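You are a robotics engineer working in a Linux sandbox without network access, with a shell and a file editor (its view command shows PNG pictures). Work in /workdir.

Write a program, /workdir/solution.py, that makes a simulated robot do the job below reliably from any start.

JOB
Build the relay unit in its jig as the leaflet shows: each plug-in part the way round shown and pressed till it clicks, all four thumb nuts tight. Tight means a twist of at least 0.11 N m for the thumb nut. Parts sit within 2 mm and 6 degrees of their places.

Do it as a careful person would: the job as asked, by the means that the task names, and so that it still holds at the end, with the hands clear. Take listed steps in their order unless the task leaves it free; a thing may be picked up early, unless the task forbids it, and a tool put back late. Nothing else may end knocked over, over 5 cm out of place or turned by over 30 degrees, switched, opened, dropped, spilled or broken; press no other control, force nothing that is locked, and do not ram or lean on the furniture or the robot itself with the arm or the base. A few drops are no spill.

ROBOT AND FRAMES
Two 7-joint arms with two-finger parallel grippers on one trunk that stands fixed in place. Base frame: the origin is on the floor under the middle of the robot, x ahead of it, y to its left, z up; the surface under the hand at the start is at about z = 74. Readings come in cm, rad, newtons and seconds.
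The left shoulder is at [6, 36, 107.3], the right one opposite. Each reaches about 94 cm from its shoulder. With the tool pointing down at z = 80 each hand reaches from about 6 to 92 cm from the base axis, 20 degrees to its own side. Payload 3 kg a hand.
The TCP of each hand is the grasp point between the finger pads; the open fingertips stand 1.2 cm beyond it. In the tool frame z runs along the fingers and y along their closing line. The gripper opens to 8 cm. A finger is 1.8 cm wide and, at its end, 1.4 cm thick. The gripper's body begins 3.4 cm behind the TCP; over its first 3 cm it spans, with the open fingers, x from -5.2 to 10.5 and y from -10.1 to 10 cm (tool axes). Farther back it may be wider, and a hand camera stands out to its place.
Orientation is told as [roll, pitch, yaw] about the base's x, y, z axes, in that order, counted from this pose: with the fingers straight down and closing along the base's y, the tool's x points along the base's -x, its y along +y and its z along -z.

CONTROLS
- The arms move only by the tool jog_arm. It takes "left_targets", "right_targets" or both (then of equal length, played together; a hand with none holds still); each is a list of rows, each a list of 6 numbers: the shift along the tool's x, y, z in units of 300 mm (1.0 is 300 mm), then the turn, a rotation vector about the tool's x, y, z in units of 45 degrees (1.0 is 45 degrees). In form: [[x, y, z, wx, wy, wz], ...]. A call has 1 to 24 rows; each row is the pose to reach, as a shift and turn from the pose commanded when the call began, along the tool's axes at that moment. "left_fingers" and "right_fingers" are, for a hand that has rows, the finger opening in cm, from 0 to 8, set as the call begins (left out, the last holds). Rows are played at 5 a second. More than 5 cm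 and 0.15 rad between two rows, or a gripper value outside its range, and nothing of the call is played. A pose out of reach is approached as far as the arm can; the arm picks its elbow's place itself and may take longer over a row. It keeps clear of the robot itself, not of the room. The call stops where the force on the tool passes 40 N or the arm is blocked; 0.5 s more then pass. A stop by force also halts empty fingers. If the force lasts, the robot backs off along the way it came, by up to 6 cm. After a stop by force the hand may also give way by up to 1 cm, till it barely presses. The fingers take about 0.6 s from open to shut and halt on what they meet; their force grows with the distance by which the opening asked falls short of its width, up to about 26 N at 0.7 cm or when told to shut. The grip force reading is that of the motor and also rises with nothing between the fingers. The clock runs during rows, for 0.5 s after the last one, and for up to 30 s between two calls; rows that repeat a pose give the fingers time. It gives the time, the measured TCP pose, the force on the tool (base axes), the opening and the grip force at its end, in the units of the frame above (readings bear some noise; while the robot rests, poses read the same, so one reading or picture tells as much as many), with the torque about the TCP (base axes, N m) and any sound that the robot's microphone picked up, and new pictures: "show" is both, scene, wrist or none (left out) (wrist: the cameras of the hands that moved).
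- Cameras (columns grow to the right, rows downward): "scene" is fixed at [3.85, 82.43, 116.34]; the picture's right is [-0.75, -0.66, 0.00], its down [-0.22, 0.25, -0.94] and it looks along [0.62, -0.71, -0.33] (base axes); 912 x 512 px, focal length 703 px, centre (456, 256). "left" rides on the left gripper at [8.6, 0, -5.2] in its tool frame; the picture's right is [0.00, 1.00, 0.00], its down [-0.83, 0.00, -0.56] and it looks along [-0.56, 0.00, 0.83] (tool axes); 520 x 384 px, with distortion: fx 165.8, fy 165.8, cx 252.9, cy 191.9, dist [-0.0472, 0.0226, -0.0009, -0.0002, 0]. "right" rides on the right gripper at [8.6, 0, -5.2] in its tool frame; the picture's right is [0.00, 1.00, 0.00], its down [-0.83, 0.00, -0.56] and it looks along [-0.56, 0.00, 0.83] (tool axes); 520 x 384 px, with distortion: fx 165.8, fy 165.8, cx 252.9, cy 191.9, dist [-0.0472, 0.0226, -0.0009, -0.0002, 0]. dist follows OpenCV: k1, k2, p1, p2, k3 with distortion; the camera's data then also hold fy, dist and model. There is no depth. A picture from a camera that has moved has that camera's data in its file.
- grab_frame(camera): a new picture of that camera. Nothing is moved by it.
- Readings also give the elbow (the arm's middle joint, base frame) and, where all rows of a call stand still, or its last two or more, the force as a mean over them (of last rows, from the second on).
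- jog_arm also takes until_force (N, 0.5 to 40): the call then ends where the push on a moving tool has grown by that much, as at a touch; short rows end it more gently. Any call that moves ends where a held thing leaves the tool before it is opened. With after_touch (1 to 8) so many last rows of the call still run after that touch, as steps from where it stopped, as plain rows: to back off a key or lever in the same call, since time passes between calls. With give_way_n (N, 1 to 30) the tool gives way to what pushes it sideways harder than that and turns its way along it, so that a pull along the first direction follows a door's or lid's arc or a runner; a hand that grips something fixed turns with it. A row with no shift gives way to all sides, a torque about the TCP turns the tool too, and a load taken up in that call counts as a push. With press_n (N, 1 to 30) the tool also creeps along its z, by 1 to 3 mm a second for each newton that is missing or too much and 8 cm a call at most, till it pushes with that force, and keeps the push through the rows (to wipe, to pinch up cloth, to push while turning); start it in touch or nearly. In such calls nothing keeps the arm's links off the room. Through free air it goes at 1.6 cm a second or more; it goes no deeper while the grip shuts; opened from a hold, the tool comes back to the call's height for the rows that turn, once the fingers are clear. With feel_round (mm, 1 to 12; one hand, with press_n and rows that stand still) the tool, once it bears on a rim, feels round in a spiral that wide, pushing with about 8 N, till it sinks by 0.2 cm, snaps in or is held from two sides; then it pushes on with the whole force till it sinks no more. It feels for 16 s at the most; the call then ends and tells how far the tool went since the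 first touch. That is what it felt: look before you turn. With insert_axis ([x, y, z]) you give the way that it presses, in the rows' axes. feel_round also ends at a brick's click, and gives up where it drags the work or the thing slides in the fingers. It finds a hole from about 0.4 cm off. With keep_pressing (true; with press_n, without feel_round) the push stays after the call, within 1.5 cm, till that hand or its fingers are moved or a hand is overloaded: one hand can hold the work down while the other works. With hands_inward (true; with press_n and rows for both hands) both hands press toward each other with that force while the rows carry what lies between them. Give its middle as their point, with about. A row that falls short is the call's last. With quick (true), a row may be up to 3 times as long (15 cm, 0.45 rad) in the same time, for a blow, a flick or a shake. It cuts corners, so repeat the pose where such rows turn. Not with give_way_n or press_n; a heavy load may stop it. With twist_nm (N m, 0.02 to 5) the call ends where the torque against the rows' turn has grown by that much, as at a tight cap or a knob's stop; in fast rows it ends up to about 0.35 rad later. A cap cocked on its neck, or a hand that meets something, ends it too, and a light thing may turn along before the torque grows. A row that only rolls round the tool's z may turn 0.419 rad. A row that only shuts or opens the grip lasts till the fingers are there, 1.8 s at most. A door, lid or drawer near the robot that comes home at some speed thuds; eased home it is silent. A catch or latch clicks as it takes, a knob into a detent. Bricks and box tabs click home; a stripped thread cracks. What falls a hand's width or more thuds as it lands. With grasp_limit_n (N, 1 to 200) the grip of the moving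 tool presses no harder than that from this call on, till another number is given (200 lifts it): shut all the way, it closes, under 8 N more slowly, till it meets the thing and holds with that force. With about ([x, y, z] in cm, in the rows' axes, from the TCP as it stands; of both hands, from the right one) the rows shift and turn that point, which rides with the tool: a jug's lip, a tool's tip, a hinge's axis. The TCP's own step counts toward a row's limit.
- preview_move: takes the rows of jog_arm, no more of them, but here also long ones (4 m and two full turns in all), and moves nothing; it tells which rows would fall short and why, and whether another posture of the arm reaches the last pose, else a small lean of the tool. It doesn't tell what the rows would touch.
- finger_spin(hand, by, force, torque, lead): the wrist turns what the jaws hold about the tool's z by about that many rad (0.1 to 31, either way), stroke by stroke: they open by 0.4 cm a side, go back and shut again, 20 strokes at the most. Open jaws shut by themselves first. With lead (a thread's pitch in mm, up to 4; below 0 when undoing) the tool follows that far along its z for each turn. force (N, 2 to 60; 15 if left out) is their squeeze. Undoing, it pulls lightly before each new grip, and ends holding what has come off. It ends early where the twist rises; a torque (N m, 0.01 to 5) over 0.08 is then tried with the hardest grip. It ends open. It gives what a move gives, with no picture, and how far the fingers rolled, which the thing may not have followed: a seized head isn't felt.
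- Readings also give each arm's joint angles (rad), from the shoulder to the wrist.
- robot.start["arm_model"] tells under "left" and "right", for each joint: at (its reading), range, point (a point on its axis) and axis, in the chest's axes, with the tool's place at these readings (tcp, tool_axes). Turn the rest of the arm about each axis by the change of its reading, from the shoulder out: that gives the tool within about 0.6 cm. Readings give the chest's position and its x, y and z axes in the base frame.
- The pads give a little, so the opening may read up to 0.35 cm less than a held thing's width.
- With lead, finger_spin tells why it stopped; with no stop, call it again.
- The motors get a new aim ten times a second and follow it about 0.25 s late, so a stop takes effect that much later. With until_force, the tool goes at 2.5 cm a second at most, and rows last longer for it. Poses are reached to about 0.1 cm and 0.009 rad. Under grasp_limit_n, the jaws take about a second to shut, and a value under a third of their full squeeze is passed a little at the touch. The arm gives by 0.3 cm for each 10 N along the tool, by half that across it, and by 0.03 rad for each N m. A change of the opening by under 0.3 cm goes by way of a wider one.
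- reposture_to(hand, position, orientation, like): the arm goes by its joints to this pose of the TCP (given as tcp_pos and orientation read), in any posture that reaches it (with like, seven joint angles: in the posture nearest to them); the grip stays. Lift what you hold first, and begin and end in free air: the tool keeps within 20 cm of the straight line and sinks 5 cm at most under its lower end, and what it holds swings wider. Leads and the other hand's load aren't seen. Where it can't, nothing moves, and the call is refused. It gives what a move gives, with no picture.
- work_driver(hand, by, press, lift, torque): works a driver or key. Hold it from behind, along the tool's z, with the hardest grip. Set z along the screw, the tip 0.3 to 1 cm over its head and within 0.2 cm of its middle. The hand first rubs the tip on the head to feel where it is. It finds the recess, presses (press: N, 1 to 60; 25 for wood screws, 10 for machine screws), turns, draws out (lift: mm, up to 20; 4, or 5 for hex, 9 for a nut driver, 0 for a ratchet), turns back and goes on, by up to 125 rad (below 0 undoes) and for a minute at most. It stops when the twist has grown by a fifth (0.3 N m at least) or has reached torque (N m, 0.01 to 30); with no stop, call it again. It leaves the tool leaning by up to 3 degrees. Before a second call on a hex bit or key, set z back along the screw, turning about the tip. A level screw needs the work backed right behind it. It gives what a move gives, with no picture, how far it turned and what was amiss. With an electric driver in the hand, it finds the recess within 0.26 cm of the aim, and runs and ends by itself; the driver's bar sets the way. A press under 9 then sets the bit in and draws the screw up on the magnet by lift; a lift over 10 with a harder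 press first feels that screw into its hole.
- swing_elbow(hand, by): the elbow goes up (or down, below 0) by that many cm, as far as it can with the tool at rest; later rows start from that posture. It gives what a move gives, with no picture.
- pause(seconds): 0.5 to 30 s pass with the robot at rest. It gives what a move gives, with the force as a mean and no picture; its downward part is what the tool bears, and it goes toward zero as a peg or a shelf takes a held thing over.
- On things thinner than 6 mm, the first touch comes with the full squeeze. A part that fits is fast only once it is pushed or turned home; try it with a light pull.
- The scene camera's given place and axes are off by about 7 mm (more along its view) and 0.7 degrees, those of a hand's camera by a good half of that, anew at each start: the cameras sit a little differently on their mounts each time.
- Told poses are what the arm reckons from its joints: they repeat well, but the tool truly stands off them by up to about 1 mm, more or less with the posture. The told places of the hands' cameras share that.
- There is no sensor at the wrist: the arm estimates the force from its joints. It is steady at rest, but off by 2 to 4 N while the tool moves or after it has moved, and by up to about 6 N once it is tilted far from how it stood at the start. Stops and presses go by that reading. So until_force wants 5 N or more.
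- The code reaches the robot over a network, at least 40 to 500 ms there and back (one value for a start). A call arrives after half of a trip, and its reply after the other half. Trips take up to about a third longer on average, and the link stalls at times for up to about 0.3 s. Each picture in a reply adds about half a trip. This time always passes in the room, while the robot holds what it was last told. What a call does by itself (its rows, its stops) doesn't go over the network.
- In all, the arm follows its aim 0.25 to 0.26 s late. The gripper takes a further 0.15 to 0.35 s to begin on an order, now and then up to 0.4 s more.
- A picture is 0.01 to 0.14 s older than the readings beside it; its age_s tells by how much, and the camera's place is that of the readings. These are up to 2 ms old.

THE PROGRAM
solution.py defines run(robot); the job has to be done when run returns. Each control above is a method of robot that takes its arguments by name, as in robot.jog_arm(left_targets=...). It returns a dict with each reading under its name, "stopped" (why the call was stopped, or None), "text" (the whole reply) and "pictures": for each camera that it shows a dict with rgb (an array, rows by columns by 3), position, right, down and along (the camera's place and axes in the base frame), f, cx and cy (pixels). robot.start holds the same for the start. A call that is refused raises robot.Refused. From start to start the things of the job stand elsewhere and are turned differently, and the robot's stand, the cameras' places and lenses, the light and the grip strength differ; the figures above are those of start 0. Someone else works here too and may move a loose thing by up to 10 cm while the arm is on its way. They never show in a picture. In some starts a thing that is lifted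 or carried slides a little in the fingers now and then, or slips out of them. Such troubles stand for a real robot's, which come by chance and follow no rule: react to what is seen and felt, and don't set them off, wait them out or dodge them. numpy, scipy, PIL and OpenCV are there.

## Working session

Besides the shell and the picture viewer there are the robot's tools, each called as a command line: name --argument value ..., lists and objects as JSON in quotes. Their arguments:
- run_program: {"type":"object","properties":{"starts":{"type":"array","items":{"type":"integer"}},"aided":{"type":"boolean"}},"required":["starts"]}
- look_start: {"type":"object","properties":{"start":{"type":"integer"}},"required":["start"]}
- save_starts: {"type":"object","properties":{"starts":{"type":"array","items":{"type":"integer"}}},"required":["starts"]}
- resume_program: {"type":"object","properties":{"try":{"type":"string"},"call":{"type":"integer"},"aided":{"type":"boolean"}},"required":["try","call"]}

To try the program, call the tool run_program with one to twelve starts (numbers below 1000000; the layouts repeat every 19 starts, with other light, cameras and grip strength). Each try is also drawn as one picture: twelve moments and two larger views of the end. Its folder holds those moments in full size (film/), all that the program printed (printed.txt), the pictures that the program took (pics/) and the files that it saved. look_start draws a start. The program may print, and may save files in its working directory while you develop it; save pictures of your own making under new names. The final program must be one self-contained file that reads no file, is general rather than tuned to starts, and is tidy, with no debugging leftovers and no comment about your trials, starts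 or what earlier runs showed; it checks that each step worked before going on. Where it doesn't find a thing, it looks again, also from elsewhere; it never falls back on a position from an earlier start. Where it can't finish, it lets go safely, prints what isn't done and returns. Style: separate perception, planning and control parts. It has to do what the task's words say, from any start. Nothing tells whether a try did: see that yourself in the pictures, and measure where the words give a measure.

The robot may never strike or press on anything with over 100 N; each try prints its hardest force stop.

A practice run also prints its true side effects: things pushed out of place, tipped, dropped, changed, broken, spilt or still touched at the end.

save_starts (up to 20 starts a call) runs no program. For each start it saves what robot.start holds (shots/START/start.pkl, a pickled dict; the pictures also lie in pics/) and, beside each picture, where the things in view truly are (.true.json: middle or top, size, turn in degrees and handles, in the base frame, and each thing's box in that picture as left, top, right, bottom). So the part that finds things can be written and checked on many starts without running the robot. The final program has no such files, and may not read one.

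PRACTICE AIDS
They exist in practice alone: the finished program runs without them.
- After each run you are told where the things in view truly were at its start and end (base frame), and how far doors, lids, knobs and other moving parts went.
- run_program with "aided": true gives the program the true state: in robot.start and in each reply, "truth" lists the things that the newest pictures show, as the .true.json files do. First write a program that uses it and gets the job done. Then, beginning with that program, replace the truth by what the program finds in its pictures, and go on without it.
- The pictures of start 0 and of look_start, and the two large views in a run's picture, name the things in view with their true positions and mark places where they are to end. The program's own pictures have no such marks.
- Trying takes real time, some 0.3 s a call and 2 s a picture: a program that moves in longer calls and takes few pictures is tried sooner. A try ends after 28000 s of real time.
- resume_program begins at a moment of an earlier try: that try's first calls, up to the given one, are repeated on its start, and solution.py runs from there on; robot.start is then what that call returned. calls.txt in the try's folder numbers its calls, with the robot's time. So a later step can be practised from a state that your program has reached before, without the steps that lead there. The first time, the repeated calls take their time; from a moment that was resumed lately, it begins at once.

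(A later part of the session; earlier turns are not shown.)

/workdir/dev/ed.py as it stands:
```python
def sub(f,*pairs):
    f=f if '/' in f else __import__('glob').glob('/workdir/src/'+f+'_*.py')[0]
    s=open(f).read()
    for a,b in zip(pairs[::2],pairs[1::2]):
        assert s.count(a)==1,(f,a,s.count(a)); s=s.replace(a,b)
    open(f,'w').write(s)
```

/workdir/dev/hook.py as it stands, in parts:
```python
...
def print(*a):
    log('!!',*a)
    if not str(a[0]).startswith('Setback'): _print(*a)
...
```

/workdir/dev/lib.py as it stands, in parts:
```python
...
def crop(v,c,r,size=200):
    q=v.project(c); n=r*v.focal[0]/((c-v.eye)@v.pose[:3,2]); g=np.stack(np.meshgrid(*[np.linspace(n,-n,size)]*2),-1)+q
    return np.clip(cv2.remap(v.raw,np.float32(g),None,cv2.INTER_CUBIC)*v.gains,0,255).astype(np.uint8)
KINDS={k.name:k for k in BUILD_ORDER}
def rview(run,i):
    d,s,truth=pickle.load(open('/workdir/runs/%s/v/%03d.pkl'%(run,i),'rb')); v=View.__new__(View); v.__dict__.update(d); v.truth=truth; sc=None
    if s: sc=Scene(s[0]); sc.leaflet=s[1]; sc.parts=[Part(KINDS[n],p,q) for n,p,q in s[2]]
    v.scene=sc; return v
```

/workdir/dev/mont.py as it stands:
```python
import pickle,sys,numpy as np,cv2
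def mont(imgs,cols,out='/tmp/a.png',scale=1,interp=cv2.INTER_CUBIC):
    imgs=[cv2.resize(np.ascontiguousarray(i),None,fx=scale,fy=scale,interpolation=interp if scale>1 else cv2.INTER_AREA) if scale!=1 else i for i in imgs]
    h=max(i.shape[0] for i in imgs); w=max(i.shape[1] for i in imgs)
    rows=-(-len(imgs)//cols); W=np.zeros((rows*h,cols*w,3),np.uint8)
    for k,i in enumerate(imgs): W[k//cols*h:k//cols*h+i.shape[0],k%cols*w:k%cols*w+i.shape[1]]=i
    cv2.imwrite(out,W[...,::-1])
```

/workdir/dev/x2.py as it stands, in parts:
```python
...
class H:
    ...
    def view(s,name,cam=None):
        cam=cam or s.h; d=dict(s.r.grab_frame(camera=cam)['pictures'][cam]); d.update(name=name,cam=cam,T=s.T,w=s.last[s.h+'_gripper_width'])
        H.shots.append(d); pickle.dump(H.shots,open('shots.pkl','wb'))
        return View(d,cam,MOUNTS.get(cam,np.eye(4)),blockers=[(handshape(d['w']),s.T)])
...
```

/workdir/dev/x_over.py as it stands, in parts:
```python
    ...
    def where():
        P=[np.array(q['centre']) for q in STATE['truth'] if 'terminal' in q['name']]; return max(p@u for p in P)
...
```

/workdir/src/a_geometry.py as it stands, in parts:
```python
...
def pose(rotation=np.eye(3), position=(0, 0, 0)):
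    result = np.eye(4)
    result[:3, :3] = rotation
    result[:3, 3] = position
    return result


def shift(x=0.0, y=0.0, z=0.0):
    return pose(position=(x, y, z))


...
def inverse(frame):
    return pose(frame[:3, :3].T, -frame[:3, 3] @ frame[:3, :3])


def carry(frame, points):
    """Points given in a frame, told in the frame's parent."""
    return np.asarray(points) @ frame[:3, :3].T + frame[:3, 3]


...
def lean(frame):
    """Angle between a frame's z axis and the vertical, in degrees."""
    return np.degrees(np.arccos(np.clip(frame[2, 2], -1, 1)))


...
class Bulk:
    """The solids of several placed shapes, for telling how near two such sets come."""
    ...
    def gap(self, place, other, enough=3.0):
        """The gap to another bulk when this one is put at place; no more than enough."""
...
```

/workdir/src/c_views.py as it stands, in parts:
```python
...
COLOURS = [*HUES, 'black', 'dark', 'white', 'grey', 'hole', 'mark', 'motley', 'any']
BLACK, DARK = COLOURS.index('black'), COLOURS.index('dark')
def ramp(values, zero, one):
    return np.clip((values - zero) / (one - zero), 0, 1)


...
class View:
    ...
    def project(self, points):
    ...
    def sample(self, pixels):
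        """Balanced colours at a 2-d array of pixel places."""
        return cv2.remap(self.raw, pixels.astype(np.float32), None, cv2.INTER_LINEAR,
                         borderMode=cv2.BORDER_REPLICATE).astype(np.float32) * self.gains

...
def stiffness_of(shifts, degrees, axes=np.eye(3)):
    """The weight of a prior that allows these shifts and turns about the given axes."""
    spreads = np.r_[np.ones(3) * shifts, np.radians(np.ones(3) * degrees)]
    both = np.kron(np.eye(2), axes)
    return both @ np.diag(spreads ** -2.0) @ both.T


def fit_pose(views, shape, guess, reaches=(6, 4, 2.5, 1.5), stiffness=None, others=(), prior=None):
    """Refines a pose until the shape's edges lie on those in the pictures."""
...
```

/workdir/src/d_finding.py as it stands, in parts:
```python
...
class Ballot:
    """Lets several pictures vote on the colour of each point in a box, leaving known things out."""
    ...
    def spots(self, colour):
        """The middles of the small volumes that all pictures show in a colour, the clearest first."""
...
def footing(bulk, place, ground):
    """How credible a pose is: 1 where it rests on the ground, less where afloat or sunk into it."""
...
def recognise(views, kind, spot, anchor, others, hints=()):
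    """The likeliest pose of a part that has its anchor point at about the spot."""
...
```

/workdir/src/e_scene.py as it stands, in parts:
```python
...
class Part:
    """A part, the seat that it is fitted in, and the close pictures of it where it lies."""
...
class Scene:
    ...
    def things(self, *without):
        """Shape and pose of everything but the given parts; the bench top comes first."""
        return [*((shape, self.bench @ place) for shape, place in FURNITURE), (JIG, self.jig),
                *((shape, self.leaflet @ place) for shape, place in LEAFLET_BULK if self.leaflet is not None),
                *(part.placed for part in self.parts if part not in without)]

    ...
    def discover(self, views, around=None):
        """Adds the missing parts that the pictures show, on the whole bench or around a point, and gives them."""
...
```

```bash
cd /workdir; cat > /tmp/t1.py <<'E'
exec(open('/workdir/dev/lib.py').read())
kind=KINDS['logic card']
for ids in ((85,86,87),(88,89,90),(113,114,115),(123,124,125)):
    vs=[rview('042_start15',i) for i in ids]; sc=vs[0].scene
    sc.parts=[p for p in sc.parts if p.kind is not kind]
    others=sc.things()
    s=recognise(vs,kind,np.array([56.1,19.6,74.9]),kind.shape.solids[0].centre,others)
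    print(ids,'q %.2f sup %.2f foot %.2f gain %.2f area %.2f'%(s.quality,s.support,s.footing,s.gain,s.area),carry(s.pose,kind.shape.middle),lean(s.pose))
    loose = stiffness_of([1, 1, 0.3], [10, 10, 20], s.pose[:3, :3].T)
    free = fit_pose(vs, kind.shape, s.pose, (5, 3, 2, 1.5), loose, others)
    bulk=Bulk([(kind.shape, shift())]); ground = Bulk(others, can_bear)
    print('   free sup %.2f'%free.support,carry(free.pose,kind.shape.middle),lean(free.pose),footing(bulk,free.pose,ground),bulk.gap(free.pose,ground,.4),bulk.gap(s.pose,ground,.4))
t=time.time()
import pickle
part=Part(kind,free.pose); sc.parts.append(part)
E
python3 /tmp/t1.py; cat dev/t_drag.py | head -30; cat src/i_skills.py
```

```text
(85, 86, 87) q 0.51 sup 0.70 foot 0.40 gain 22.09 area 55.08 [56.051 19.705 74.869] 90.10444753426633
   free sup 0.76 [56.058 19.64  74.926] 93.66348614645966 0.4 -0.2444474697113037 -0.1725529134273529
(88, 89, 90) q 0.49 sup 0.67 foot 0.40 gain 10.99 area 33.49 [56.136 19.613 74.943] 89.98855061142658
   free sup 0.68 [56.133 19.61  74.974] 90.95989909855824 0.4 -0.21391606330871582 -0.2175646722316742
(113, 114, 115) q 0.47 sup 0.65 foot 0.40 gain 11.46 area 33.61 [56.112 19.625 74.968] 89.99199679244711
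   free sup 0.68 [56.11  19.609 75.007] 93.2808840140479 1.0 -0.15787753462791443 -0.2311941385269165
(123, 124, 125) q 0.47 sup 0.64 foot 0.40 gain 10.80 area 31.89 [56.086 19.62  74.987] 89.99923398570876
   free sup 0.67 [56.081 19.607 75.018] 92.21597320842761 1.0 -0.17037546634674072 -0.22757738828659058
from lib import *
st=pickle.load(open(sorted(glob.glob('/workdir/shots/*/start.pkl'))[0],'rb')); R=[Reach(s,st) for s in ('left','right')]
for run,i,name in (('040_start23',64,'yellow fuse'),('040_start23',164,'yellow fuse'),('040_start23',177,'yellow fuse'),('040_start13',99,'logic card'),('040_start13',111,'logic card')):
    sc=rview(run,i).scene; k=KINDS[name]
    if 'card' in name: sc.confirm([rview(run,j) for j in (i-2,i-1,i)],sc.loose(k)[0])
    t0=time.time(); t=plan_transfer(sc,R,sc.loose(k)); print(run,sc.loose(k)[0].middle,t and (t.side,t.cost,t.grip.width,t.grip.depth,lean(t.part.pose@t.grip.tool@DOWN)),'%.0fs'%(time.time()-t0))
    print('  ways',np.array(ways_out(sc,sc.loose(k)[0])[:5])[:,:2].round(1).tolist())
    for n in range(3):
        t0=time.time(); d=plan_drag(sc,R,sc.loose(k)); print('  ',d and (d.side,d.tool[:3,3],d.opening,d.way,round(d.cost,1)),'%.0fs'%(time.time()-t0))
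        if not d: break
        sc.drags.append((d.part.middle,d.way))


def rest_pose(arm):
    return shift(38, 58 * arm.reach.sign, 102) @ DOWN


class Hand:
    """An arm and its camera at work in the scene, keeping clear of what is in it."""

    def __init__(self, camera, scene):
        self.arm, self.camera, self.scene = camera.arm, camera, scene
        self.part, self.held = None, None

    def clearance(self, *more):
        return Clearance(self.arm.reach, [*self.scene.things(self.part), *more])

    def try_to_go(self, goal, opening=None, low=False, then=()):
        """Takes a free way to a pose from which the arm can go on to the poses in then, if there is one.

        Unless low, the way also passes over any loose part whose place is not known.
        """
        arm, clearance, widest = self.arm, self.clearance(), max(opening or 0, self.arm.opening)
        if widest > arm.opening + 0.1 and clearance.of_fingers(arm.aim, widest) < 0.5:
            arm.move(shift(z=4) @ arm.aim)
        load = self.part and Bulk([(self.part.kind.shape, self.held)])
        floor = 0 if low else self.scene.clutter_top
        for route in itertools.islice(clearance.routes(arm.aim, goal, opening or widest, load, floor), 4):
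            if arm.can_travel([*route, *map(arm.reach.coordinates, then)]):
                arm.travel(route, 4.5 if load is None else 1.8 if self.part.kind.is_plate else 3.0, opening)
                return True
        return False

    def go(self, goal, opening=None, low=False, then=()):
        """Goes to a pose; where the arm's posture is in the way, it mends that first."""
        if self.try_to_go(goal, opening, low, then):
            return
        if self.part:
            self.arm.raise_elbow()
        else:
            self.park()
        if not self.try_to_go(goal, opening, False, then):
            raise NoWay(f'the {self.arm.side} hand finds no free way')

    def park(self):
        arm, rest = self.arm, rest_pose(self.arm)
        if separation(arm.aim, rest)[0] > 2 and not self.try_to_go(rest):
            with contextlib.suppress(Setback):
                arm.move(shift(z=rest[2, 3] - arm.aim[2, 3]) @ arm.aim, 3)
            arm.unwind_to(rest)
        if arm.is_contorted():
            with contextlib.suppress(Setback):
                arm.unwind_to(rest)

    def look(self):
        return self.camera.look(self.scene)

    def look_at(self, point, distance, yaw, pitch):
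        """A picture of a point from about the wished direction, or None if the camera can't get there."""
        clutter = BENCH_TOP, shift(z=self.scene.clutter_top - 1 - self.scene.bench[2, 3]) @ self.scene.bench
        viewpoints = itertools.islice(self.clearance(clutter).viewpoints(point, distance, yaw, pitch), 5)
        return self.look() if any(self.try_to_go(tool, 8.0) for tool in viewpoints) else None

    def look_round(self, point, distance):
        """Pictures of a point from three sides."""
        views = [self.look_at(point, distance, -self.arm.reach.sign * yaw, pitch)
                 for yaw, pitch in ((-30, 10), (30, 32), (110, 10))]
        return [view for view in views if view]

    def aim_for(self, tool, view):
        """The command that brings the tool to a pose, allowing for how far it stood off at the picture."""
        return tool @ inverse(view.tool) @ self.arm.aim

    def holds(self):
        """Whether the shut fingers are on a part; on a bare stud they would stand closer."""
        return self.arm.opening > STUD_WIDTH + 0.04

    def check_hold(self):
        if not self.holds():
            raise Setback(f'the {self.part.kind.name} slipped out of the fingers')

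    def look_at_load(self):
        """Takes a picture and finds in it how the part sits in the fingers."""
        self.check_hold()
        view = self.look()
        fit = fit_in_hand(view, self.part.kind, self.held, self.scene.things(self.part))
        self.held = fit.pose if fit.support > 0.4 else self.held
        self.part.pose = view.tool @ self.held
        return view

    def let_go(self, depth=1.5):
        """Opens just enough to free the part, and draws back from it."""
        arm = self.arm
        if self.part:
            self.part.pose, self.part = usual_twin(self.part.kind, arm.tool @ self.held), None
        arm.set_fingers(arm.opening + RELEASE_SLACK + 0.05)
        arm.move(arm.aim @ shift(z=-depth - 2), 1.0, settle=2)

    def press_in(self, part):
        """Presses a plug-in part down in its socket with the shut fingertips; tells whether they felt it."""
        arm, judge = self.arm, GripJudge(self.arm.reach, self.scene, part)
        top = part.pose @ shift(z=part.kind.shape.high[2] + FINGERTIP)
        tool = min((top @ turn(Z, yaw) @ DOWN for yaw in range(0, 360, 90)), key=lambda each: judge.put_cost(each, 0))
        arm.set_fingers(0)
        self.go(shift(z=3.5) @ tool, then=[tool])
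        arm.move(shift(z=0.8) @ tool, 1.0)
        is_there = arm.feel(shift(z=-0.7) @ tool, 9, 0.15)
        arm.move(shift(z=3.5) @ tool)
        return is_there

    def drag(self, plan):
        """Rests a fingertip on a part and draws it along, as far as that goes easily."""
        arm = self.arm
        self.go(shift(z=3.5) @ plan.tool, plan.opening, then=[plan.tool, shift(*plan.way) @ plan.tool])
        arm.move(shift(z=0.7) @ plan.tool, 1.0)
        if arm.feel(shift(z=-0.5) @ plan.tool, 5, 0.1):
            arm.feel(shift(z=-0.15) @ arm.aim, 8)
            arm.feel(shift(*plan.way) @ arm.aim, 14, 0.15)
        arm.move(shift(z=3.5) @ arm.aim, 1.0)

    def put_down_here(self):
        """Lowers the held part, if there is one, onto whatever is under it, and lets go."""
        if self.part:
            self.arm.feel(shift(z=self.scene.bench[2, 3] - self.arm.aim[2, 3]) @ self.arm.aim, 5)
            self.let_go()


class Handling:
    """Carries out one transfer, and checks each of its steps."""

    def __init__(self, hand, transfer):
        self.hand, self.arm, self.scene, self.transfer = hand, hand.arm, hand.scene, transfer
        self.part, self.kind, self.grip = transfer.part, transfer.part.kind, transfer.grip
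        self.origin, self.working_at, self.snaps_before = self.part.pose, None, hand.arm.link.snaps

    def judge(self):
        return GripJudge(self.arm.reach, self.scene, self.part)

    def opening(self):
        return self.judge().opening_for(self.part.pose @ self.grip.tool, self.grip.width)

    def run(self):
        self.working_at = self.origin @ self.grip.tool
        self.reach_round(self.close_look())
        stud = self.kind is THUMB_NUT and self.scene.seat_under(self.part)
        if stud:
            self.tighten()
            self.check_seated(nearest_twin(self.kind, self.scene.jig @ shift(*stud), self.part.pose), stud)
            return
        self.grasp()
        if self.transfer.seat is None:
            self.set_down(self.transfer.goal)
        else:
            self.check_seated(self.fit(), self.transfer.seat)

    def hover(self, side_looks):
        """Comes to just over the part, with pictures from some places beside that and, last, from there."""
        hand, tool = self.hand, self.part.pose @ self.grip.tool
        opening, clearance = self.opening(), hand.clearance()
        above, views = tool @ shift(z=-self.grip.depth - 2), []
        for offset in ((-7, 0, 0), (-3, 6, 0), (-3, -6, 0), (0, 6, -4), (0, -6, -4), (-5, 0, -5)):
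            beside = shift(z=3) @ above @ shift(*offset)
            if (len(views) < side_looks and clearance.of_all(beside, opening) > 1.0
                    and hand.try_to_go(beside, opening, bool(views))):
                views.append(hand.look())
        hand.go(above, opening, bool(views), then=[tool])
        return [*views, hand.look()]

    def close_look(self):
        """Hovers over the part and makes sure of its pose. Gives the picture taken from there."""
        part = self.part
        for side_looks in (1, 3) if lean(part.pose) < 4 else (3,):
            part.pose = self.origin
            views = self.hover(side_looks)
            quality = self.scene.confirm(views, part)
            if not 0.3 < quality < CERTAIN:
                break
        if quality < LIKELY or self.scene.lacks(views[-1], part):
            self.scene.lose(part)
            raise Setback(f'the {self.kind.name} is no longer where it was')
        self.origin = part.pose = self.workable_pose(nearest_twin(self.kind, part.pose, self.origin))
        if self.transfer.seat and self.kind.marks and mark_contrast(views, self.kind, part.pose, ()) < 0.1:
            raise Setback(f'the marks on the {self.kind.name} do not show')
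        return views[-1]

    def workable_pose(self, seen):
        """A pose that agrees with the one seen, as far as pictures can tell, and leaves room for the grip."""
        grip, middle = self.grip, shift(*self.kind.shape.middle)
        x, y, _ = ((seen - self.origin) @ middle)[:3, 3]
        swing = turn_about((self.origin @ middle)[:3, 3], Z, heading((seen @ inverse(self.origin))[:, 0]))
        if np.less(separation(self.origin @ grip.tool, seen @ grip.tool), (1.0, 12)).all():
            for place in (seen, shift(x, y) @ swing @ self.origin, self.origin):
                if (np.less(separation(place @ middle, seen @ middle), (0.18, 6)).all()
                        and np.isfinite(self.judge().pick_cost(place @ grip.tool, grip.width, slack=0.06))):
                    return place
        raise Setback(f'the {self.kind.name} lies otherwise than it seemed')

    def reach_round(self, view):
        """Brings the open fingers down round the part."""
        arm, grip = self.arm, self.grip
        target = self.hand.aim_for(self.part.pose @ grip.tool, view)
        arm.move(target @ shift(z=-grip.depth - 0.6), opening=self.opening())
        if arm.feel(target, 8) and separation(arm.tool, target)[0] > 0.25:
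            arm.move(target @ shift(z=-grip.depth - 2))
            self.scene.doubt(self.part.middle)
            raise Setback(f'the fingers met something beside the {self.kind.name}')

    def grasp(self):
        hand, arm, grip = self.hand, self.arm, self.grip
        self.part.views = ()
        arm.set_fingers(0)
        is_as_planned = min(0.78 * grip.width, grip.width - 0.45) < arm.opening < grip.width + 0.3
        if not hand.holds() or grip.is_square and not is_as_planned:
            arm.set_fingers(max(arm.opening, grip.width))
            hand.let_go(grip.depth)
            self.scene.lose(self.part)
            raise Setback(f'the fingers did not close squarely on the {self.kind.name}')
        miss = step_between(arm.tool, self.part.pose @ grip.tool)
        hand.part, hand.held = self.part, from_step(miss * [1, 0, 1, 0, 1, 0]) @ inverse(grip.tool)
        hand.held[1, 3] -= carry(hand.held, self.kind.handle.centre)[1]
        self.lift()
        hand.check_hold()

    def lift(self):
        self.part.pose = self.arm.tool @ self.hand.held
        self.arm.move(shift(z=lift_for(self.scene, self.part)) @ self.arm.aim, 0.9)

    def set_down(self, goal):
        """Lowers the held part onto the bench and lets go of it."""
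        hand, arm = self.hand, self.arm
        tool, ground = goal @ inverse(hand.held), Bulk([(self.kind.shape, goal)]).low[2]
        self.working_at = tool
        hand.go(shift(z=2.5) @ tool, then=[tool])
        view = hand.look_at_load() if self.grip.is_square else hand.look()
        too_low = ground - Bulk([(self.kind.shape, tool @ hand.held)]).low[2]
        target = hand.aim_for(tool, view)
        arm.move(shift(z=max(too_low, 0) + (0.6 if self.grip.is_square else 1.2)) @ target, 1.0)
        arm.feel(shift(z=-0.25) @ target, 5, 0.1)
        hand.let_go(self.grip.depth)
        self.part.pose = shift(*self.part.middle[:2], ground) @ on_level(self.kind, levelled(self.part.pose))

    def line_up(self):
        """Brings the part to just above its socket or stud. Gives the seat's pose and the command for it."""
        hand, part = self.hand, self.part
        for height in (0.5, 0.25):
            view = hand.look_at_load()
            goal = nearest_twin(self.kind, self.scene.seat_pose([view], part, self.transfer.seat), part.pose)
            tool = goal @ inverse(hand.held)
            if not np.isfinite(self.judge().put_cost(tool, self.arm.opening, slack=0.2)):
                raise Setback(f'the {self.kind.name} has slid too far in the fingers')
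            target = hand.aim_for(tool, view)
            above = shift(z=self.arm.aim[2, 3] - target[2, 3]) @ target
            if separation(above, self.arm.aim)[0] > 0.3:
                self.arm.move(above, 1.0)
            self.arm.move(shift(z=self.kind.entry + height) @ target, 1.0, settle=2)
        return goal, target

    def height_over(self, goal):
        return (self.arm.tool @ self.hand.held)[2, 3] - goal[2, 3]

    def has_clicked(self):
        return self.kind.clicks and self.arm.link.snaps > self.snaps_before

    def press_home(self, goal, target):
        """Pushes the part down into its seat; tells whether it got there."""
        def is_home():
            return self.has_clicked() if self.kind.clicks else self.height_over(goal) < 0.2

        self.arm.feel(shift(z=max(self.kind.entry - 1.2, -0.5)) @ target, 6, 0.15)
        if self.kind.entry - 1.0 > self.height_over(goal) > 0.2:
            self.arm.feel(shift(z=-0.3) @ target, 7)
        if not is_home():
            self.hand.check_hold()
            self.arm.feel_round(18 if self.kind.clicks else 5)
        return is_home()

    def start_nut(self, goal, target):
        """Sets the nut on the tip of its stud; tells whether it sank onto it."""
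        self.arm.feel(target, 5, 0.12)
        self.hand.check_hold()
        if self.height_over(goal) > self.kind.entry - 0.1:
            self.arm.feel_round(4)
        if self.height_over(goal) < 0.15:
            raise DeadEnd('the thumb nut does not meet the thread')
        return self.height_over(goal) < self.kind.entry - 0.1

    def tighten(self, slide=0.0):
        """Spins the nut down its stud till it is felt to be tight, and turns it on a little for a margin.

        If it has slid down between the pads, they follow it once it is on the thread.
        """
        arm, self.hand.part = self.arm, None
        try:
            for count in range(1, 7):
                # The thread is longer than two spins, so an earlier stop doesn't count.
                if arm.spin(18, TIGHT_TORQUE) and count > 2:
                    arm.spin(0.7, MOST_TORQUE, force=35)
                    return
                if count == 1 and slide > 0.2:
                    arm.move(arm.aim @ shift(z=slide - 0.05))
        finally:
            self.hand.let_go(self.grip.depth)
        raise DeadEnd('the thumb nut did not get tight')

    def fit(self):
        """Puts the held part into its seat and lets go of it. Gives the seat's pose."""
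        hand, kind = self.hand, self.kind
        height = kind.entry + (2.8 if kind.clicks else 2)
        tool = self.working_at = self.transfer.goal @ inverse(hand.held)
        hand.go(shift(z=height) @ tool, then=[tool])
        for _ in range(3):
            goal, target = self.line_up()
            if kind is THUMB_NUT and self.start_nut(goal, target):
                self.tighten(slide=(hand.held @ self.grip.tool)[2, 3])
                return goal
            if kind is not THUMB_NUT and self.press_home(goal, target):
                hand.let_go(self.grip.depth)
                return goal
            self.arm.move(shift(z=target[2, 3] + height - self.arm.aim[2, 3]) @ self.arm.aim, 0.7, settle=2)
        raise DeadEnd(f'the {kind.name} does not go into its seat')

    def check_seated(self, goal, seat):
        """Counts the part as fitted if it clicked home, or if the pictures show it in its seat."""
        self.part.pose = goal
        if not (self.kind.clicks or self.scene.shows([self.hand.look()], self.part)
                or self.scene.shows(self.hand.look_round(self.part.middle, 16), self.part)):
            self.scene.lose(self.part)
            raise Setback(f'the {self.kind.name} does not show in its seat')
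        self.scene.mark_fitted(self.part, seat)

    def resting_places(self):
        """Poses on the bench in which the held part can be left, the most useful first."""
        planner = TransferPlanner([self.arm.reach], self.scene, self.part)
        grip = Grip(inverse(self.hand.held), self.arm.opening, self.grip.depth, 0)
        for place in (*[self.transfer.goal] * 3, self.origin, self.origin, DOWN @ self.hand.held):
            _, goal, _ = planner.set_down(self.judge(), grip, on_level(self.kind, place), for_good=True)
            if goal is not None:
                yield goal
        yield self.origin

    def take_stock(self, setback):
        """Notes a mishap, and the loss of the part if it has left the fingers. Tells whether it is still held."""
        hand = self.hand
        self.scene.mishaps.append((self.arm.side, self.working_at, MOST_MISHAPS if isinstance(setback, NoWay) else 1))
        if hand.part:
            self.arm.set_fingers(0)
            self.part.pose = self.arm.tool @ hand.held
            if not hand.holds():
                hand.part = None
                self.scene.lose(self.part, self.origin)
                self.arm.set_fingers(1.0)
        return hand.part is not None

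    def recover(self, setback):
        """Frees the hand after a setback, by standing a part that it still holds on the bench."""
        if not self.take_stock(setback):
            return
        if self.has_clicked():
            self.hand.let_go(self.grip.depth)
            return
        with contextlib.suppress(Setback):
            self.lift()
        for goal in self.resting_places():
            try:
                self.set_down(goal)
                return
            except Setback as another:
                if not self.take_stock(another):
                    return
        self.hand.put_down_here()
```

```bash
cd /workdir; grep -v "^   #" runs/042_start13/log.txt | sed -n '/after call 544/,$p' | cut -c1-260 | head -60; grep -n "force" runs/042_start13/log.txt | cut -c1-250 | tail -5; cat dev/hook.py | head -120
```

```text
== terminal plug after call 544, t 1124 real 1840
  PLAN left terminal plug [78.8  15.92 75.21] lean 0 -> (3.2, -4.4) cost 2.9 depth 0.60 w 3.15 tilts [0, 0] 2s
  confirm v [115, 116] q0.95 s0.95 [ 0.02 -0.02  0.01 -0.06 -0.    0.59] [78.78 15.9  75.23] lean 0 mark 0.46
  DROP ('terminal plug', 1)
  TRUTH [([70.2, -5.8, 80.5], 68)]
!! Setback: test drop.
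== terminal plug after call 563, t 1156 real 1875
  discover [117, 118, 119] [] missing ['terminal plug']
  discover [120, 121, 122] [('terminal plug', [66.8, 6.4, 77.3], 87)] missing []
  confirm v [123, 124, 125] q0.20 s0.37 [  0.36   1.42   0.21  50.38 -35.5   85.46] [66.46  6.82 76.76] lean 100 mark 0.00
  discover [126, 127, 128] [] missing ['terminal plug']
  discover [129, 130, 131] [] missing ['terminal plug']
  discover [132, 133, 134] [] missing ['terminal plug']
  discover [135, 136, 137] [] missing ['terminal plug']
  discover [138, 139, 140] [] missing ['terminal plug']
  discover [141, 142, 143] [] missing ['terminal plug']
  discover [144, 145, 146] [] missing ['terminal plug']
  discover [147, 148, 149, 150, 151, 152, 153] [] missing ['terminal plug']
  discover [154, 155, 156, 157, 158, 159, 160] [('terminal plug', [74.3, -8.3, 76.4], 0)] missing []
  confirm v [161, 162, 163] q0.26 s0.47 [ -1.35   0.48   0.55  -0.01  -0.01 175.72] [72.97 -7.81 76.94] lean 0 mark 0.17
  discover [164, 165, 166, 167, 168, 169, 170, 171, 172, 173, 174, 175, 176, 177, 178, 179, 180] [('terminal plug', [67.5, -15.9, 76.0], 48)] missing []
  confirm v [181, 182, 183] q-1.15 s0.04 [ -0.03  -0.01   0.02   3.12  -0.91 178.36] [ 67.5  -15.92  76.05] lean 50 mark 0.01
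  discover [184, 185, 186, 187, 188, 189, 190, 191, 192, 193, 194, 195, 196, 197, 198, 199, 200] [] missing ['terminal plug']
  PLAN NONE [] 0s
  DRAG NONE 0s
!! Setback: no terminal plug is found where it can be taken.
== terminal plug after call 849, t 1737 real 2503
  discover [201, 202, 203] [] missing ['terminal plug']
  discover [204, 205, 206] [] missing ['terminal plug']
  discover [207, 208, 209] [] missing ['terminal plug']
  discover [210, 211, 212, 213, 214, 215, 216] [] missing ['terminal plug']
  discover [217, 218, 219, 220, 221, 222, 223] [('terminal plug', [74.4, -8.3, 76.4], 0)] missing []
  confirm v [224, 225, 226] q0.44 s0.53 [-0.73  2.36  1.36 89.99 -0.59 -0.58] [73.62 -7.11 76.55] lean 90 mark 0.06
  discover [227, 228, 229, 230, 231, 232, 233, 234, 235, 236, 237, 238, 239, 240, 241, 242, 243] [('terminal plug', [67.3, -16.4, 76.0], 49)] missing []
  confirm v [244, 245, 246] q-1.06 s0.07 [ -0.09  -0.16  -0.35   2.85   2.45 178.46] [ 67.3  -16.77  75.83] lean 52 mark 0.01
  discover [247, 248, 249, 250, 251, 252, 253, 254, 255, 256, 257, 258, 259, 260, 261, 262, 263] [] missing ['terminal plug']
  PLAN NONE [] 0s
  DRAG NONE 0s
!! Setback: no terminal plug is found where it can be taken.
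== terminal plug after call 1053, t 2120 real 2894
!! dev: time cap
END real 2903
413:   #511 t1063 jog_ar r 5 {'until_force': 8} [51.4, -0.88, 76.93] F [0.5, -0.7, -1.2] Mz 0.28 w 4.06 0.0   
423:   #520 t1079 jog_ar r 10 {'until_force': 6} [69.59, -7.27, 79.39] F [0.7, -0.4, 0.3] Mz 0.17 w 2.62 30.0 stopped in row 10 (right hand): the force on the tool changed by as much as was asked; the commanded pose now lies on the row's line, as far
434:   #532 t1103 jog_ar l 7 {'until_force': 8} [54.24, 23.85, 76.03] F [-0.9, -0.7, 1.9] Mz -0.02 w 2.88 0.0   
444:   #541 t1118 jog_ar l 8 {'until_force': 6} [66.06, 0.99, 79.0] F [-0.7, 0.5, 0.1] Mz -0.15 w 1.44 29.9 stopped in row 5 (left hand): the force on the tool changed by as much as was asked; the commanded pose now lies on the row's line, as far alo
455:   #552 t1138 jog_ar l 4 {'until_force': 8} [78.79, 15.8, 76.94] F [-1.9, 0.0, 0.7] Mz 0.0 w 4.54 0.1   


# ---- development hooks
import pickle, time, os, traceback, base64
LOG=open('log.txt','w'); T00=time.time(); STATE=dict(n=0,views=0,t=0)
def log(*a): LOG.write(' '.join(map(str,a))+'\n'); LOG.flush()
_print=print
def print(*a):
    log('!!',*a)
    if not str(a[0]).startswith('Setback'): _print(*a)
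np.set_printoptions(precision=2,suppress=True,linewidth=200)
def deg(s): return np.r_[s[:3],np.degrees(s[3:])].round(2)
def wrap(owner,name,after=None,before=None):
    f=owner[name] if isinstance(owner,dict) else getattr(owner,name)
    def g(*a,**k):
        pre=before(*a,**k) if before else None
        r=f(*a,**k)
        if after: after(r,pre,*a,**k)
        return r
    g.__name__=name
    owner.__setitem__(name,g) if isinstance(owner,dict) else setattr(owner,name,g)
class Cap(BaseException): pass
def _call(r,pre,link,control,**k):
    STATE['n']+=1
    if time.time()-T00>float(CONFIG.get('cap',2400)): raise Cap()
    if r.get('truth'): STATE['truth']=r['truth']
    if control=='preview_move' and 'short' in r['text']: log('   #%d preview'%STATE['n'],r['text'][r['text'].find('('):][:110],link.readings[('left' if 'left_targets' in k else 'right')+'_joint angles'])
    if control in('grab_frame','preview_move'): return
    s=k.get('hand') or ('left' if 'left_targets' in k else 'right'); STATE['t']=r.get('time_s')
    log('   #%d t%.0f %s %s'%(STATE['n'],r.get('time_s',0),control[:6],s[0]),len(k.get(s+'_targets',())),{a:(round(b,2) if isinstance(b,float) else b) for a,b in k.items() if 'targets' not in a and a not in('hand','insert_axis')} or '',r.get(s+'_tcp_pos'),'F',r.get(s+'_force'),'Mz',r.get(s+'_moment',[0]*3)[2],'w',r.get(s+'_gripper_width'),r.get(s+'_finger_force'),r['stopped'] or '',r.get('heard',''),r.get('fingers rolled',''),*[l for l in r['text'].splitlines() if 'felt' in l or 'reach' in l or 'touch' in l])
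wrap(Link,'call',_call)
os.makedirs('v',exist_ok=True)
def scene_state(sc): return sc and (sc.jig,sc.leaflet,[(p.kind.name,p.pose,p.seat) for p in sc.parts],[(k.name,p) for k,p in sc.lost])
def _look(v,pre,cam,scene=None):
    v.id=STATE['views']; STATE['views']+=1
    pickle.dump((dict(v.__dict__),scene_state(scene),STATE.get('truth')),open('v/%03d.pkl'%v.id,'wb'))
wrap(Camera,'look',_look)
def _adv(job,kind):
    pickle.dump((scene_state(job.scene),{s:(c.mount,c.offsets,c.gains,c.arm.bias,c.arm.aim) for s,c in job.cameras.items()}),open('v/state%d.pkl'%STATE['n'],'wb'))
    log('== %s after call %d, t %.0f real %.0f'%(kind.name,STATE['n'],STATE['t'],time.time()-T00))
wrap(Job,'advance',None,_adv)
def _plan(t,t0,sc,R,parts):
    log('  PLAN',*(('NONE',[(p.middle,round(lean(p.pose))) for p in parts]) if t is None else (t.side,t.part.kind.name,t.part.middle,'lean %.0f'%lean(t.part.pose),'->',t.seat[:2] if t.seat else ('STAGE',t.goal[:2,3],round(lean(t.goal))),'cost %.1f depth %.2f w %.2f'%(t.cost,t.grip.depth,t.grip.width),'tilts',[round(180-lean(q@t.grip.tool)) for q in (t.part.pose,t.goal)])),'%.0fs'%(time.time()-t0))
wrap(globals(),'plan_transfer',_plan,lambda *a:time.time())
wrap(globals(),'plan_drag',lambda d,t0,*a:log('  DRAG',*(('NONE',) if d is None else (d.side,d.part.middle,d.tool[:3,3],d.opening,d.way)),'%.0fs'%(time.time()-t0)),lambda *a:time.time())
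def _rec(s,pre,views,kind,spot,anchor,others,hints=()):
    if len(hints): log('  confirm v',[v.id for v in views],'q%.2f s%.2f'%(s.quality,s.support),deg(step_between(hints[0],s.pose)),carry(s.pose,kind.shape.middle),'lean %.0f'%lean(s.pose),'mark %.2f'%mark_contrast(views,kind,s.pose,others))
wrap(globals(),'recognise',_rec)
wrap(globals(),'fit_in_hand',lambda f,pre,v,kind,held,*a:log('  inhand v%d s%.2f'%(v.id,f.support),deg(step_between(shift(),f.pose@inverse(held))),'origin moved',(f.pose-held)[:3,3]))
wrap(Scene,'seat_pose',lambda P,pre,sc,views,part,seat:log('  seat',deg(step_between(sc.jig@shift(*seat),P))))
wrap(Scene,'discover',lambda r,pre,sc,views,around=None:log('  discover',[v.id for v in views],[(p.kind.name,p.middle.round(1).tolist(),round(lean(p.pose))) for p in sc.parts[pre:]],'missing',[k.name for k in BUILD_ORDER if sc.missing(k)]),lambda sc,*a:len(sc.parts))
def _seated(r,pre,sc,views,part,e=None,within=None):
    if r and e: return
    f=fit_pose(views,*part.placed,(5,3,2,1.5),stiffness_of(.15,2),sc.things(part)); log('  SEATED',r,part.kind.name,[v.id for v in views],'s%.2f'%f.support,deg(step_between(part.pose,f.pose)))
wrap(Scene,'shows',_seated)
wrap(Handling,'start_nut',lambda r,pre,h,goal,target:log('  nut on',r,'at',deg(step_between(goal,h.arm.tool@h.hand.held))))
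wrap(Handling,'press_home',lambda r,pre,h,goal,target:log('  home',r,'at',deg(step_between(goal,h.arm.tool@h.hand.held))))
wrap(globals(),'calibrate',lambda r,pre,*a:log('  cal',deg(step_between(shift(),r[0])),deg(step_between(shift(),r[1]))))
if CONFIG.get('drop'):
    RNG=np.random.default_rng(int(time.time()*1e6)%2**31); _go=Hand.try_to_go; _follow=Arm.follow
    def try_to_go(hand,*a,**k):
        p=hand.part; STATE['drop']=p and (not p.kind.is_plate or CONFIG.get('plates')) and getattr(p.kind,'drops',0)<(1+(len(p.kind.seats)>2)+(p.kind is THUMB_NUT)) and RNG.random()<float(CONFIG['drop'])/(1 if p.kind is THUMB_NUT else len(p.kind.seats)**.7) and p
        try: return _go(hand,*a,**k)
        finally: STATE['drop']=None
    def follow(arm,poses,opening=None,settle=1):
        p=STATE.pop('drop',None)
        if not p or len(poses)<6: return _follow(arm,poses,opening,settle)
        k=RNG.integers(1,len(poses)-2); p.kind.drops=getattr(p.kind,'drops',0)+1
        _follow(arm,poses[:k],None,0); log('  DROP',p.kind.name,'at',carry(poses[k+1],np.zeros(3)))
        arm.play(poses[k:k+6],arm.opening+.8); arm.set_fingers(0)
        t=arm.link.call('grab_frame',camera='scene').get('truth') or []
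        log('  TRUTH',[(q['centre'],q['tilt']) for q in t if p.kind.name in q['name']])
        raise Setback('test drop')
    Hand.try_to_go=try_to_go; Arm.follow=follow
if CONFIG.get('nospin'):
    def _spin(arm,angle,torque,force=0):
        arm.link.call('finger_spin',hand=arm.side,by=min(4,angle),force=15,torque=torque,lead=THREAD_LEAD); arm.aim=arm.tool; return True
    Arm.spin=_spin; _cs=Handling.check_seated
    Handling.check_seated=lambda h,goal,seat:h.scene.mark_fitted(h.part,seat) if h.kind is THUMB_NUT else _cs(h,goal,seat)
_run=run
def run(robot):
    try:
        if CONFIG.get('until'): 
            names=[k.name for k in BUILD_ORDER]
            def build(job):
                while job.next_kind() and names.index(job.next_kind().name)<=names.index(CONFIG['until']): job.fit_one_more()
                log('catches',job.link.snaps,job.link.pops,len(job.scene.latched()))
            Job.build=build
        if CONFIG.get('state'):
            def survey(job):
                (j,l,P,L),cams=pickle.loads(base64.b64decode(CONFIG['state'])); K={k.name:k for k in BUILD_ORDER}
                sc=job.scene=Scene(j); sc.leaflet=l; sc.parts=[Part(K[n],p,s) for n,p,s in P]; sc.lost=[(K[q[0]],q[1] if len(q)==2 else q[1][:3,3]) for q in L]; STATE['n']=CONFIG['call']
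                for s,c in job.cameras.items(): c.mount,c.offsets,c.gains,c.arm.bias,c.arm.aim=cams[s]
                job.hands={s:Hand(c,sc) for s,c in job.cameras.items()}; job.link.snaps=len(sc.latched())
                if 'tweak' in globals(): tweak(job)
            Job.survey=survey
        _run(robot)
    except Cap: print('dev: time cap')
    except Exception:
        log(traceback.format_exc()); raise
    log('END real %.0f'%(time.time()-T00))
```

```bash
cd /workdir; cat > /tmp/t1.py <<'E'
exec(open('/workdir/dev/lib.py').read())
ims=[]
for i in (117,118,119,120,121,122,161,162,163):
    v=rview('042_start13',i); P=[t for t in v.truth if 'plug' in t['name'] and 'relay' not in t['name']]
    print(i,[(t['centre'],t['tilt'],t['yaw']) for t in P])
    ims.append(crop(v,np.array([67.5,-5.0,77.0]),7,300))
print(v.scene.jig[:3,3])
cv2.imwrite('/tmp/a.png',np.vstack([np.hstack(ims[:3]),np.hstack(ims[3:6]),np.hstack(ims[6:])])[:,:,::-1])
E
python3 /tmp/t1.py; grep -n "40 N\|passed" runs/042_start13/log.txt | cut -c1-300
```

```text
117 [([70.2, -5.8, 80.5], 68, -90.0), ([66.0, 2.3, 77.7], 0, -89.0)]
118 [([70.2, -5.8, 80.5], 68, -90.0), ([66.0, 2.3, 77.7], 0, -89.0)]
119 [([70.2, -5.8, 80.5], 68, -90.0), ([66.0, 2.3, 77.7], 0, -89.0)]
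120 [([70.2, -5.8, 80.5], 68, -90.0), ([66.0, 2.3, 77.7], 0, -89.0)]
121 [([70.2, -5.8, 80.5], 68, -90.0), ([66.0, 2.3, 77.7], 0, -89.0)]
122 [([70.2, -5.8, 80.5], 68, -90.0), ([66.0, 2.3, 77.7], 0, -89.0)]
161 [([70.2, -5.8, 80.5], 68, -90.0), ([66.0, 2.3, 77.7], 0, -89.0)]
162 [([70.2, -5.8, 80.5], 68, -90.0), ([66.0, 2.3, 77.7], 0, -89.0)]
163 [([70.2, -5.8, 80.5], 68, -90.0), ([66.0, 2.3, 77.7], 0, -89.0)]
[70.288 -0.851 75.224]
367:   #449 t913 jog_ar l 1 {'left_fingers': 0.0} [66.38, -3.09, 78.39] F [-5.7, 4.8, 5.1] Mz -0.16 w 1.47 30.2 stopped in row 1 (left hand): the force on the tool passed its limit at 40 N (the readings are from after the stop); the commanded pose is now the measured one  
```

View /tmp/a.png

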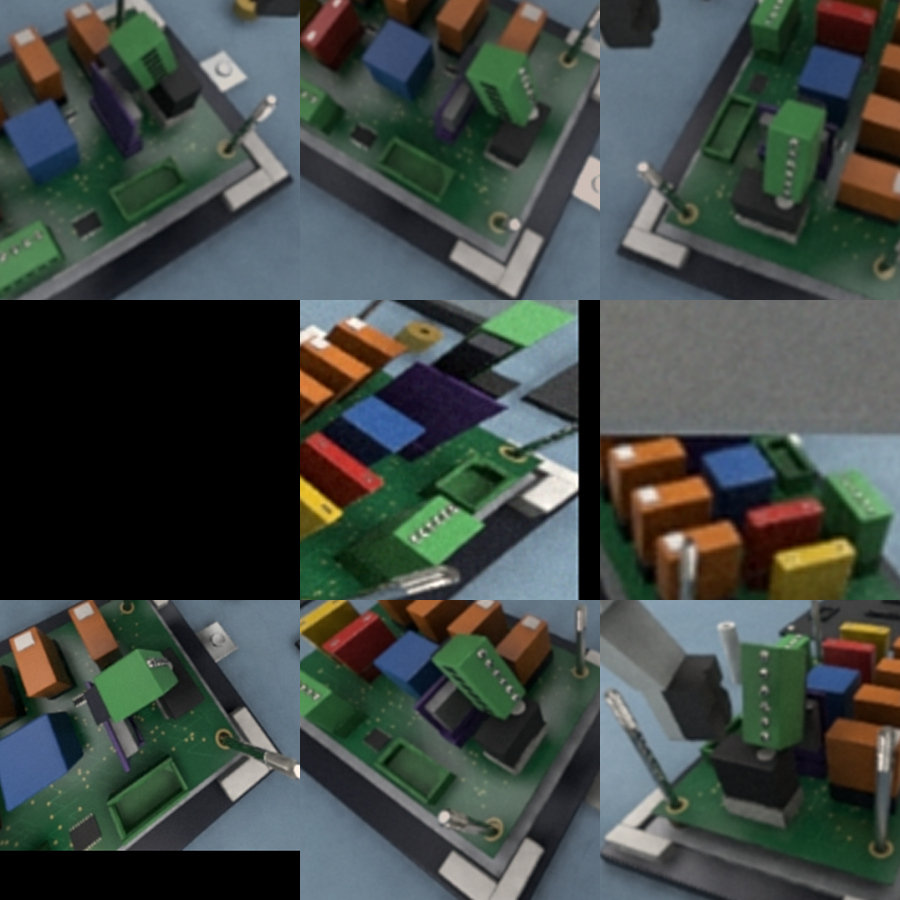

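```bash
cd /workdir; cp -r src backup/src_pre5; cat dev/ed.py; cat > /tmp/e1.py <<'E'
import sys; sys.path.insert(0,'/workdir/dev')
from ed import sub
sub('d','''    if all(bulk.gap(shift(*0.2 * (Z + aside)) @ place, ground, 0.1) < -0.03 for aside in (0, X, -X, Y, -Y)):
        return 0.4
''','''    for sunk, credit in ((0.35, 0.4), (0.2, 0.6)):
        if all(bulk.gap(shift(*sunk * Z + 0.2 * aside) @ place, ground, 0.1) < -0.03 for aside in (0, X, -X, Y, -Y)):
            return credit
''','''            counts = weights * (1 - accounted * ramp(alike, 0, 0.3))
''','''            if colour == 'green' and GREEN in codes:
                # The board does not account for a much brighter green than its own.
                vividness = ndimage.uniform_filter(np.ptp(view.raw * view.gains, axis=2), 3)
                usual = np.median(vividness[::2, ::2][codes == GREEN]) + 1
                accounted = accounted * np.where(ndimage.maximum_filter(codes == GREEN, 3)[row // 2, column // 2],
                                                 ramp(vividness[row, column] / usual, 1.5, 1.2), 1)
            counts = weights * (1 - accounted * ramp(alike, 0, 0.3))
''')
sub('c',"BLACK, DARK = COLOURS.index('black'), COLOURS.index('dark')","BLACK, DARK, GREEN = map(COLOURS.index, ('black', 'dark', 'green'))")
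E
python3 /tmp/e1.py
cat > /tmp/t1.py <<'E'
exec(open('/workdir/dev/lib.py').read())
kind=KINDS['terminal plug']
for i in (117,118,119):
    v=rview('042_start13',i)
    for name,p in (('plug',[70.2,-5.8,80.5]),('board',[67.6,-5.5,76.2]),('board2',[67,-0.5,76.2]),('socket',[65.9,-4,76.7]),('plug2',[66,2.3,78.3])):
        c=v.sample(v.project(np.array([[p]],float)))[0,0]; print(i,name,c.round(),np.ptp(c).round())
for ids in ((117,118,119),(126,127,128),(129,130,131),(132,133,134),(135,136,137)):
    vs=[rview('042_start13',i) for i in ids]; sc=vs[0].scene
    sc.parts=[p for p in sc.parts if p.kind is not kind or p.seat]
    x,y,_=carry(inverse(sc.bench),[70,-5,75.])
    b=Ballot(vs,sc.things(),sc.bench,np.array([x-18,y-18,.3]),np.array([x+18,y+18,8.5]))
    print(ids,np.array(list(itertools.islice(b.spots('green'),7))).round(1).tolist())
    s=recognise(vs,kind,np.array([70.2,-5.8,80.5]),kind.shape.solids[0].centre,sc.things())
    print('   q %.2f sup %.2f foot %.2f gain %.2f area %.2f'%(s.quality,s.support,s.footing,s.gain,s.area),carry(s.pose,kind.shape.middle),lean(s.pose))
    print('   ',[(p.middle,lean(p.pose)) for p in sc.discover(vs,np.array([70,-5,75.]))])
E
python3 /tmp/t1.py
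```

```text
def sub(f,*pairs):
    f=f if '/' in f else __import__('glob').glob('/workdir/src/'+f+'_*.py')[0]
    s=open(f).read()
    for a,b in zip(pairs[::2],pairs[1::2]):
        assert s.count(a)==1,(f,a,s.count(a)); s=s.replace(a,b)
    open(f,'w').write(s)
117 plug [53. 97. 58.] 44.0
117 board [83. 98. 87.] 15.0
117 board2 [57. 87. 67.] 30.0
117 socket [42. 69. 46.] 27.0
117 plug2 [ 85. 134.  88.] 48.0
118 plug [ 65. 119.  69.] 54.0
118 board [43. 69. 47.] 26.0
118 board2 [47. 73. 58.] 25.0
118 socket [37. 65. 40.] 28.0
118 plug2 [ 78. 112.  78.] 35.0
119 plug [68. 87. 68.] 19.0
119 board [52. 60. 49.] 10.0
119 board2 [26. 65. 42.] 39.0
119 socket [50. 76. 51.] 27.0
119 plug2 [ 97. 123.  95.] 28.0
(117, 118, 119) [[70.1, -5.9, 80.2], [66.6, -0.5, 78.3], [66.6, -1.9, 77.9], [66.7, -3.7, 77.3], [73.3, 6.1, 77.1], [70.7, -6.4, 79.1], [70.7, -6.3, 79.3]]
   q 0.31 sup 0.42 foot 0.40 gain 2.28 area 11.09 [70.127 -5.47  78.054] 85.07260605213213
    [(array([67.073, -1.94 , 77.432]), np.float64(5.270876188997864))]
(126, 127, 128) [[70.3, -5.9, 79.8], [66.4, 0.3, 78.6], [66.3, 1.0, 78.9], [66.3, -7.4, 76.7], [66.5, -0.3, 78.4], [66.6, -1.1, 78.0], [70.5, -6.0, 79.4]]
   q 0.32 sup 0.44 foot 0.40 gain 3.55 area 15.10 [69.506 -6.292 78.333] 93.02328907962226
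    [(array([67.16 , -1.114, 77.391]), np.float64(0.00557111314220558))]
(129, 130, 131) [[70.5, -6.2, 79.9], [65.9, 1.7, 79.1], [66.9, -3.3, 77.4], [66.8, -4.0, 77.4], [70.9, -6.5, 79.4], [73.3, 5.9, 77.1], [70.9, -6.5, 79.2]]
   q 0.32 sup 0.44 foot 0.40 gain 2.69 area 10.72 [69.978 -5.84  78.103] 91.1839740853806
    []
Traceback (most recent call last):
  File "/tmp/t1.py", line 12, in <module>
    print(ids,np.array(list(itertools.islice(b.spots('green'),7))).round(1).tolist())
                       ~~~~^^^^^^^^^^^^^^^^^^^^^^^^^^^^^^^^^^^^^^
  File "/workdir/src/d_finding.py", line 98, in spots
    spot = np.average(self.grid[around].reshape(-1, 3), 0, excess.ravel())
    raise ZeroDivisionError(
        "Weights sum to zero, can't be normalized")
ZeroDivisionError: Weights sum to zero, can't be normalized
```

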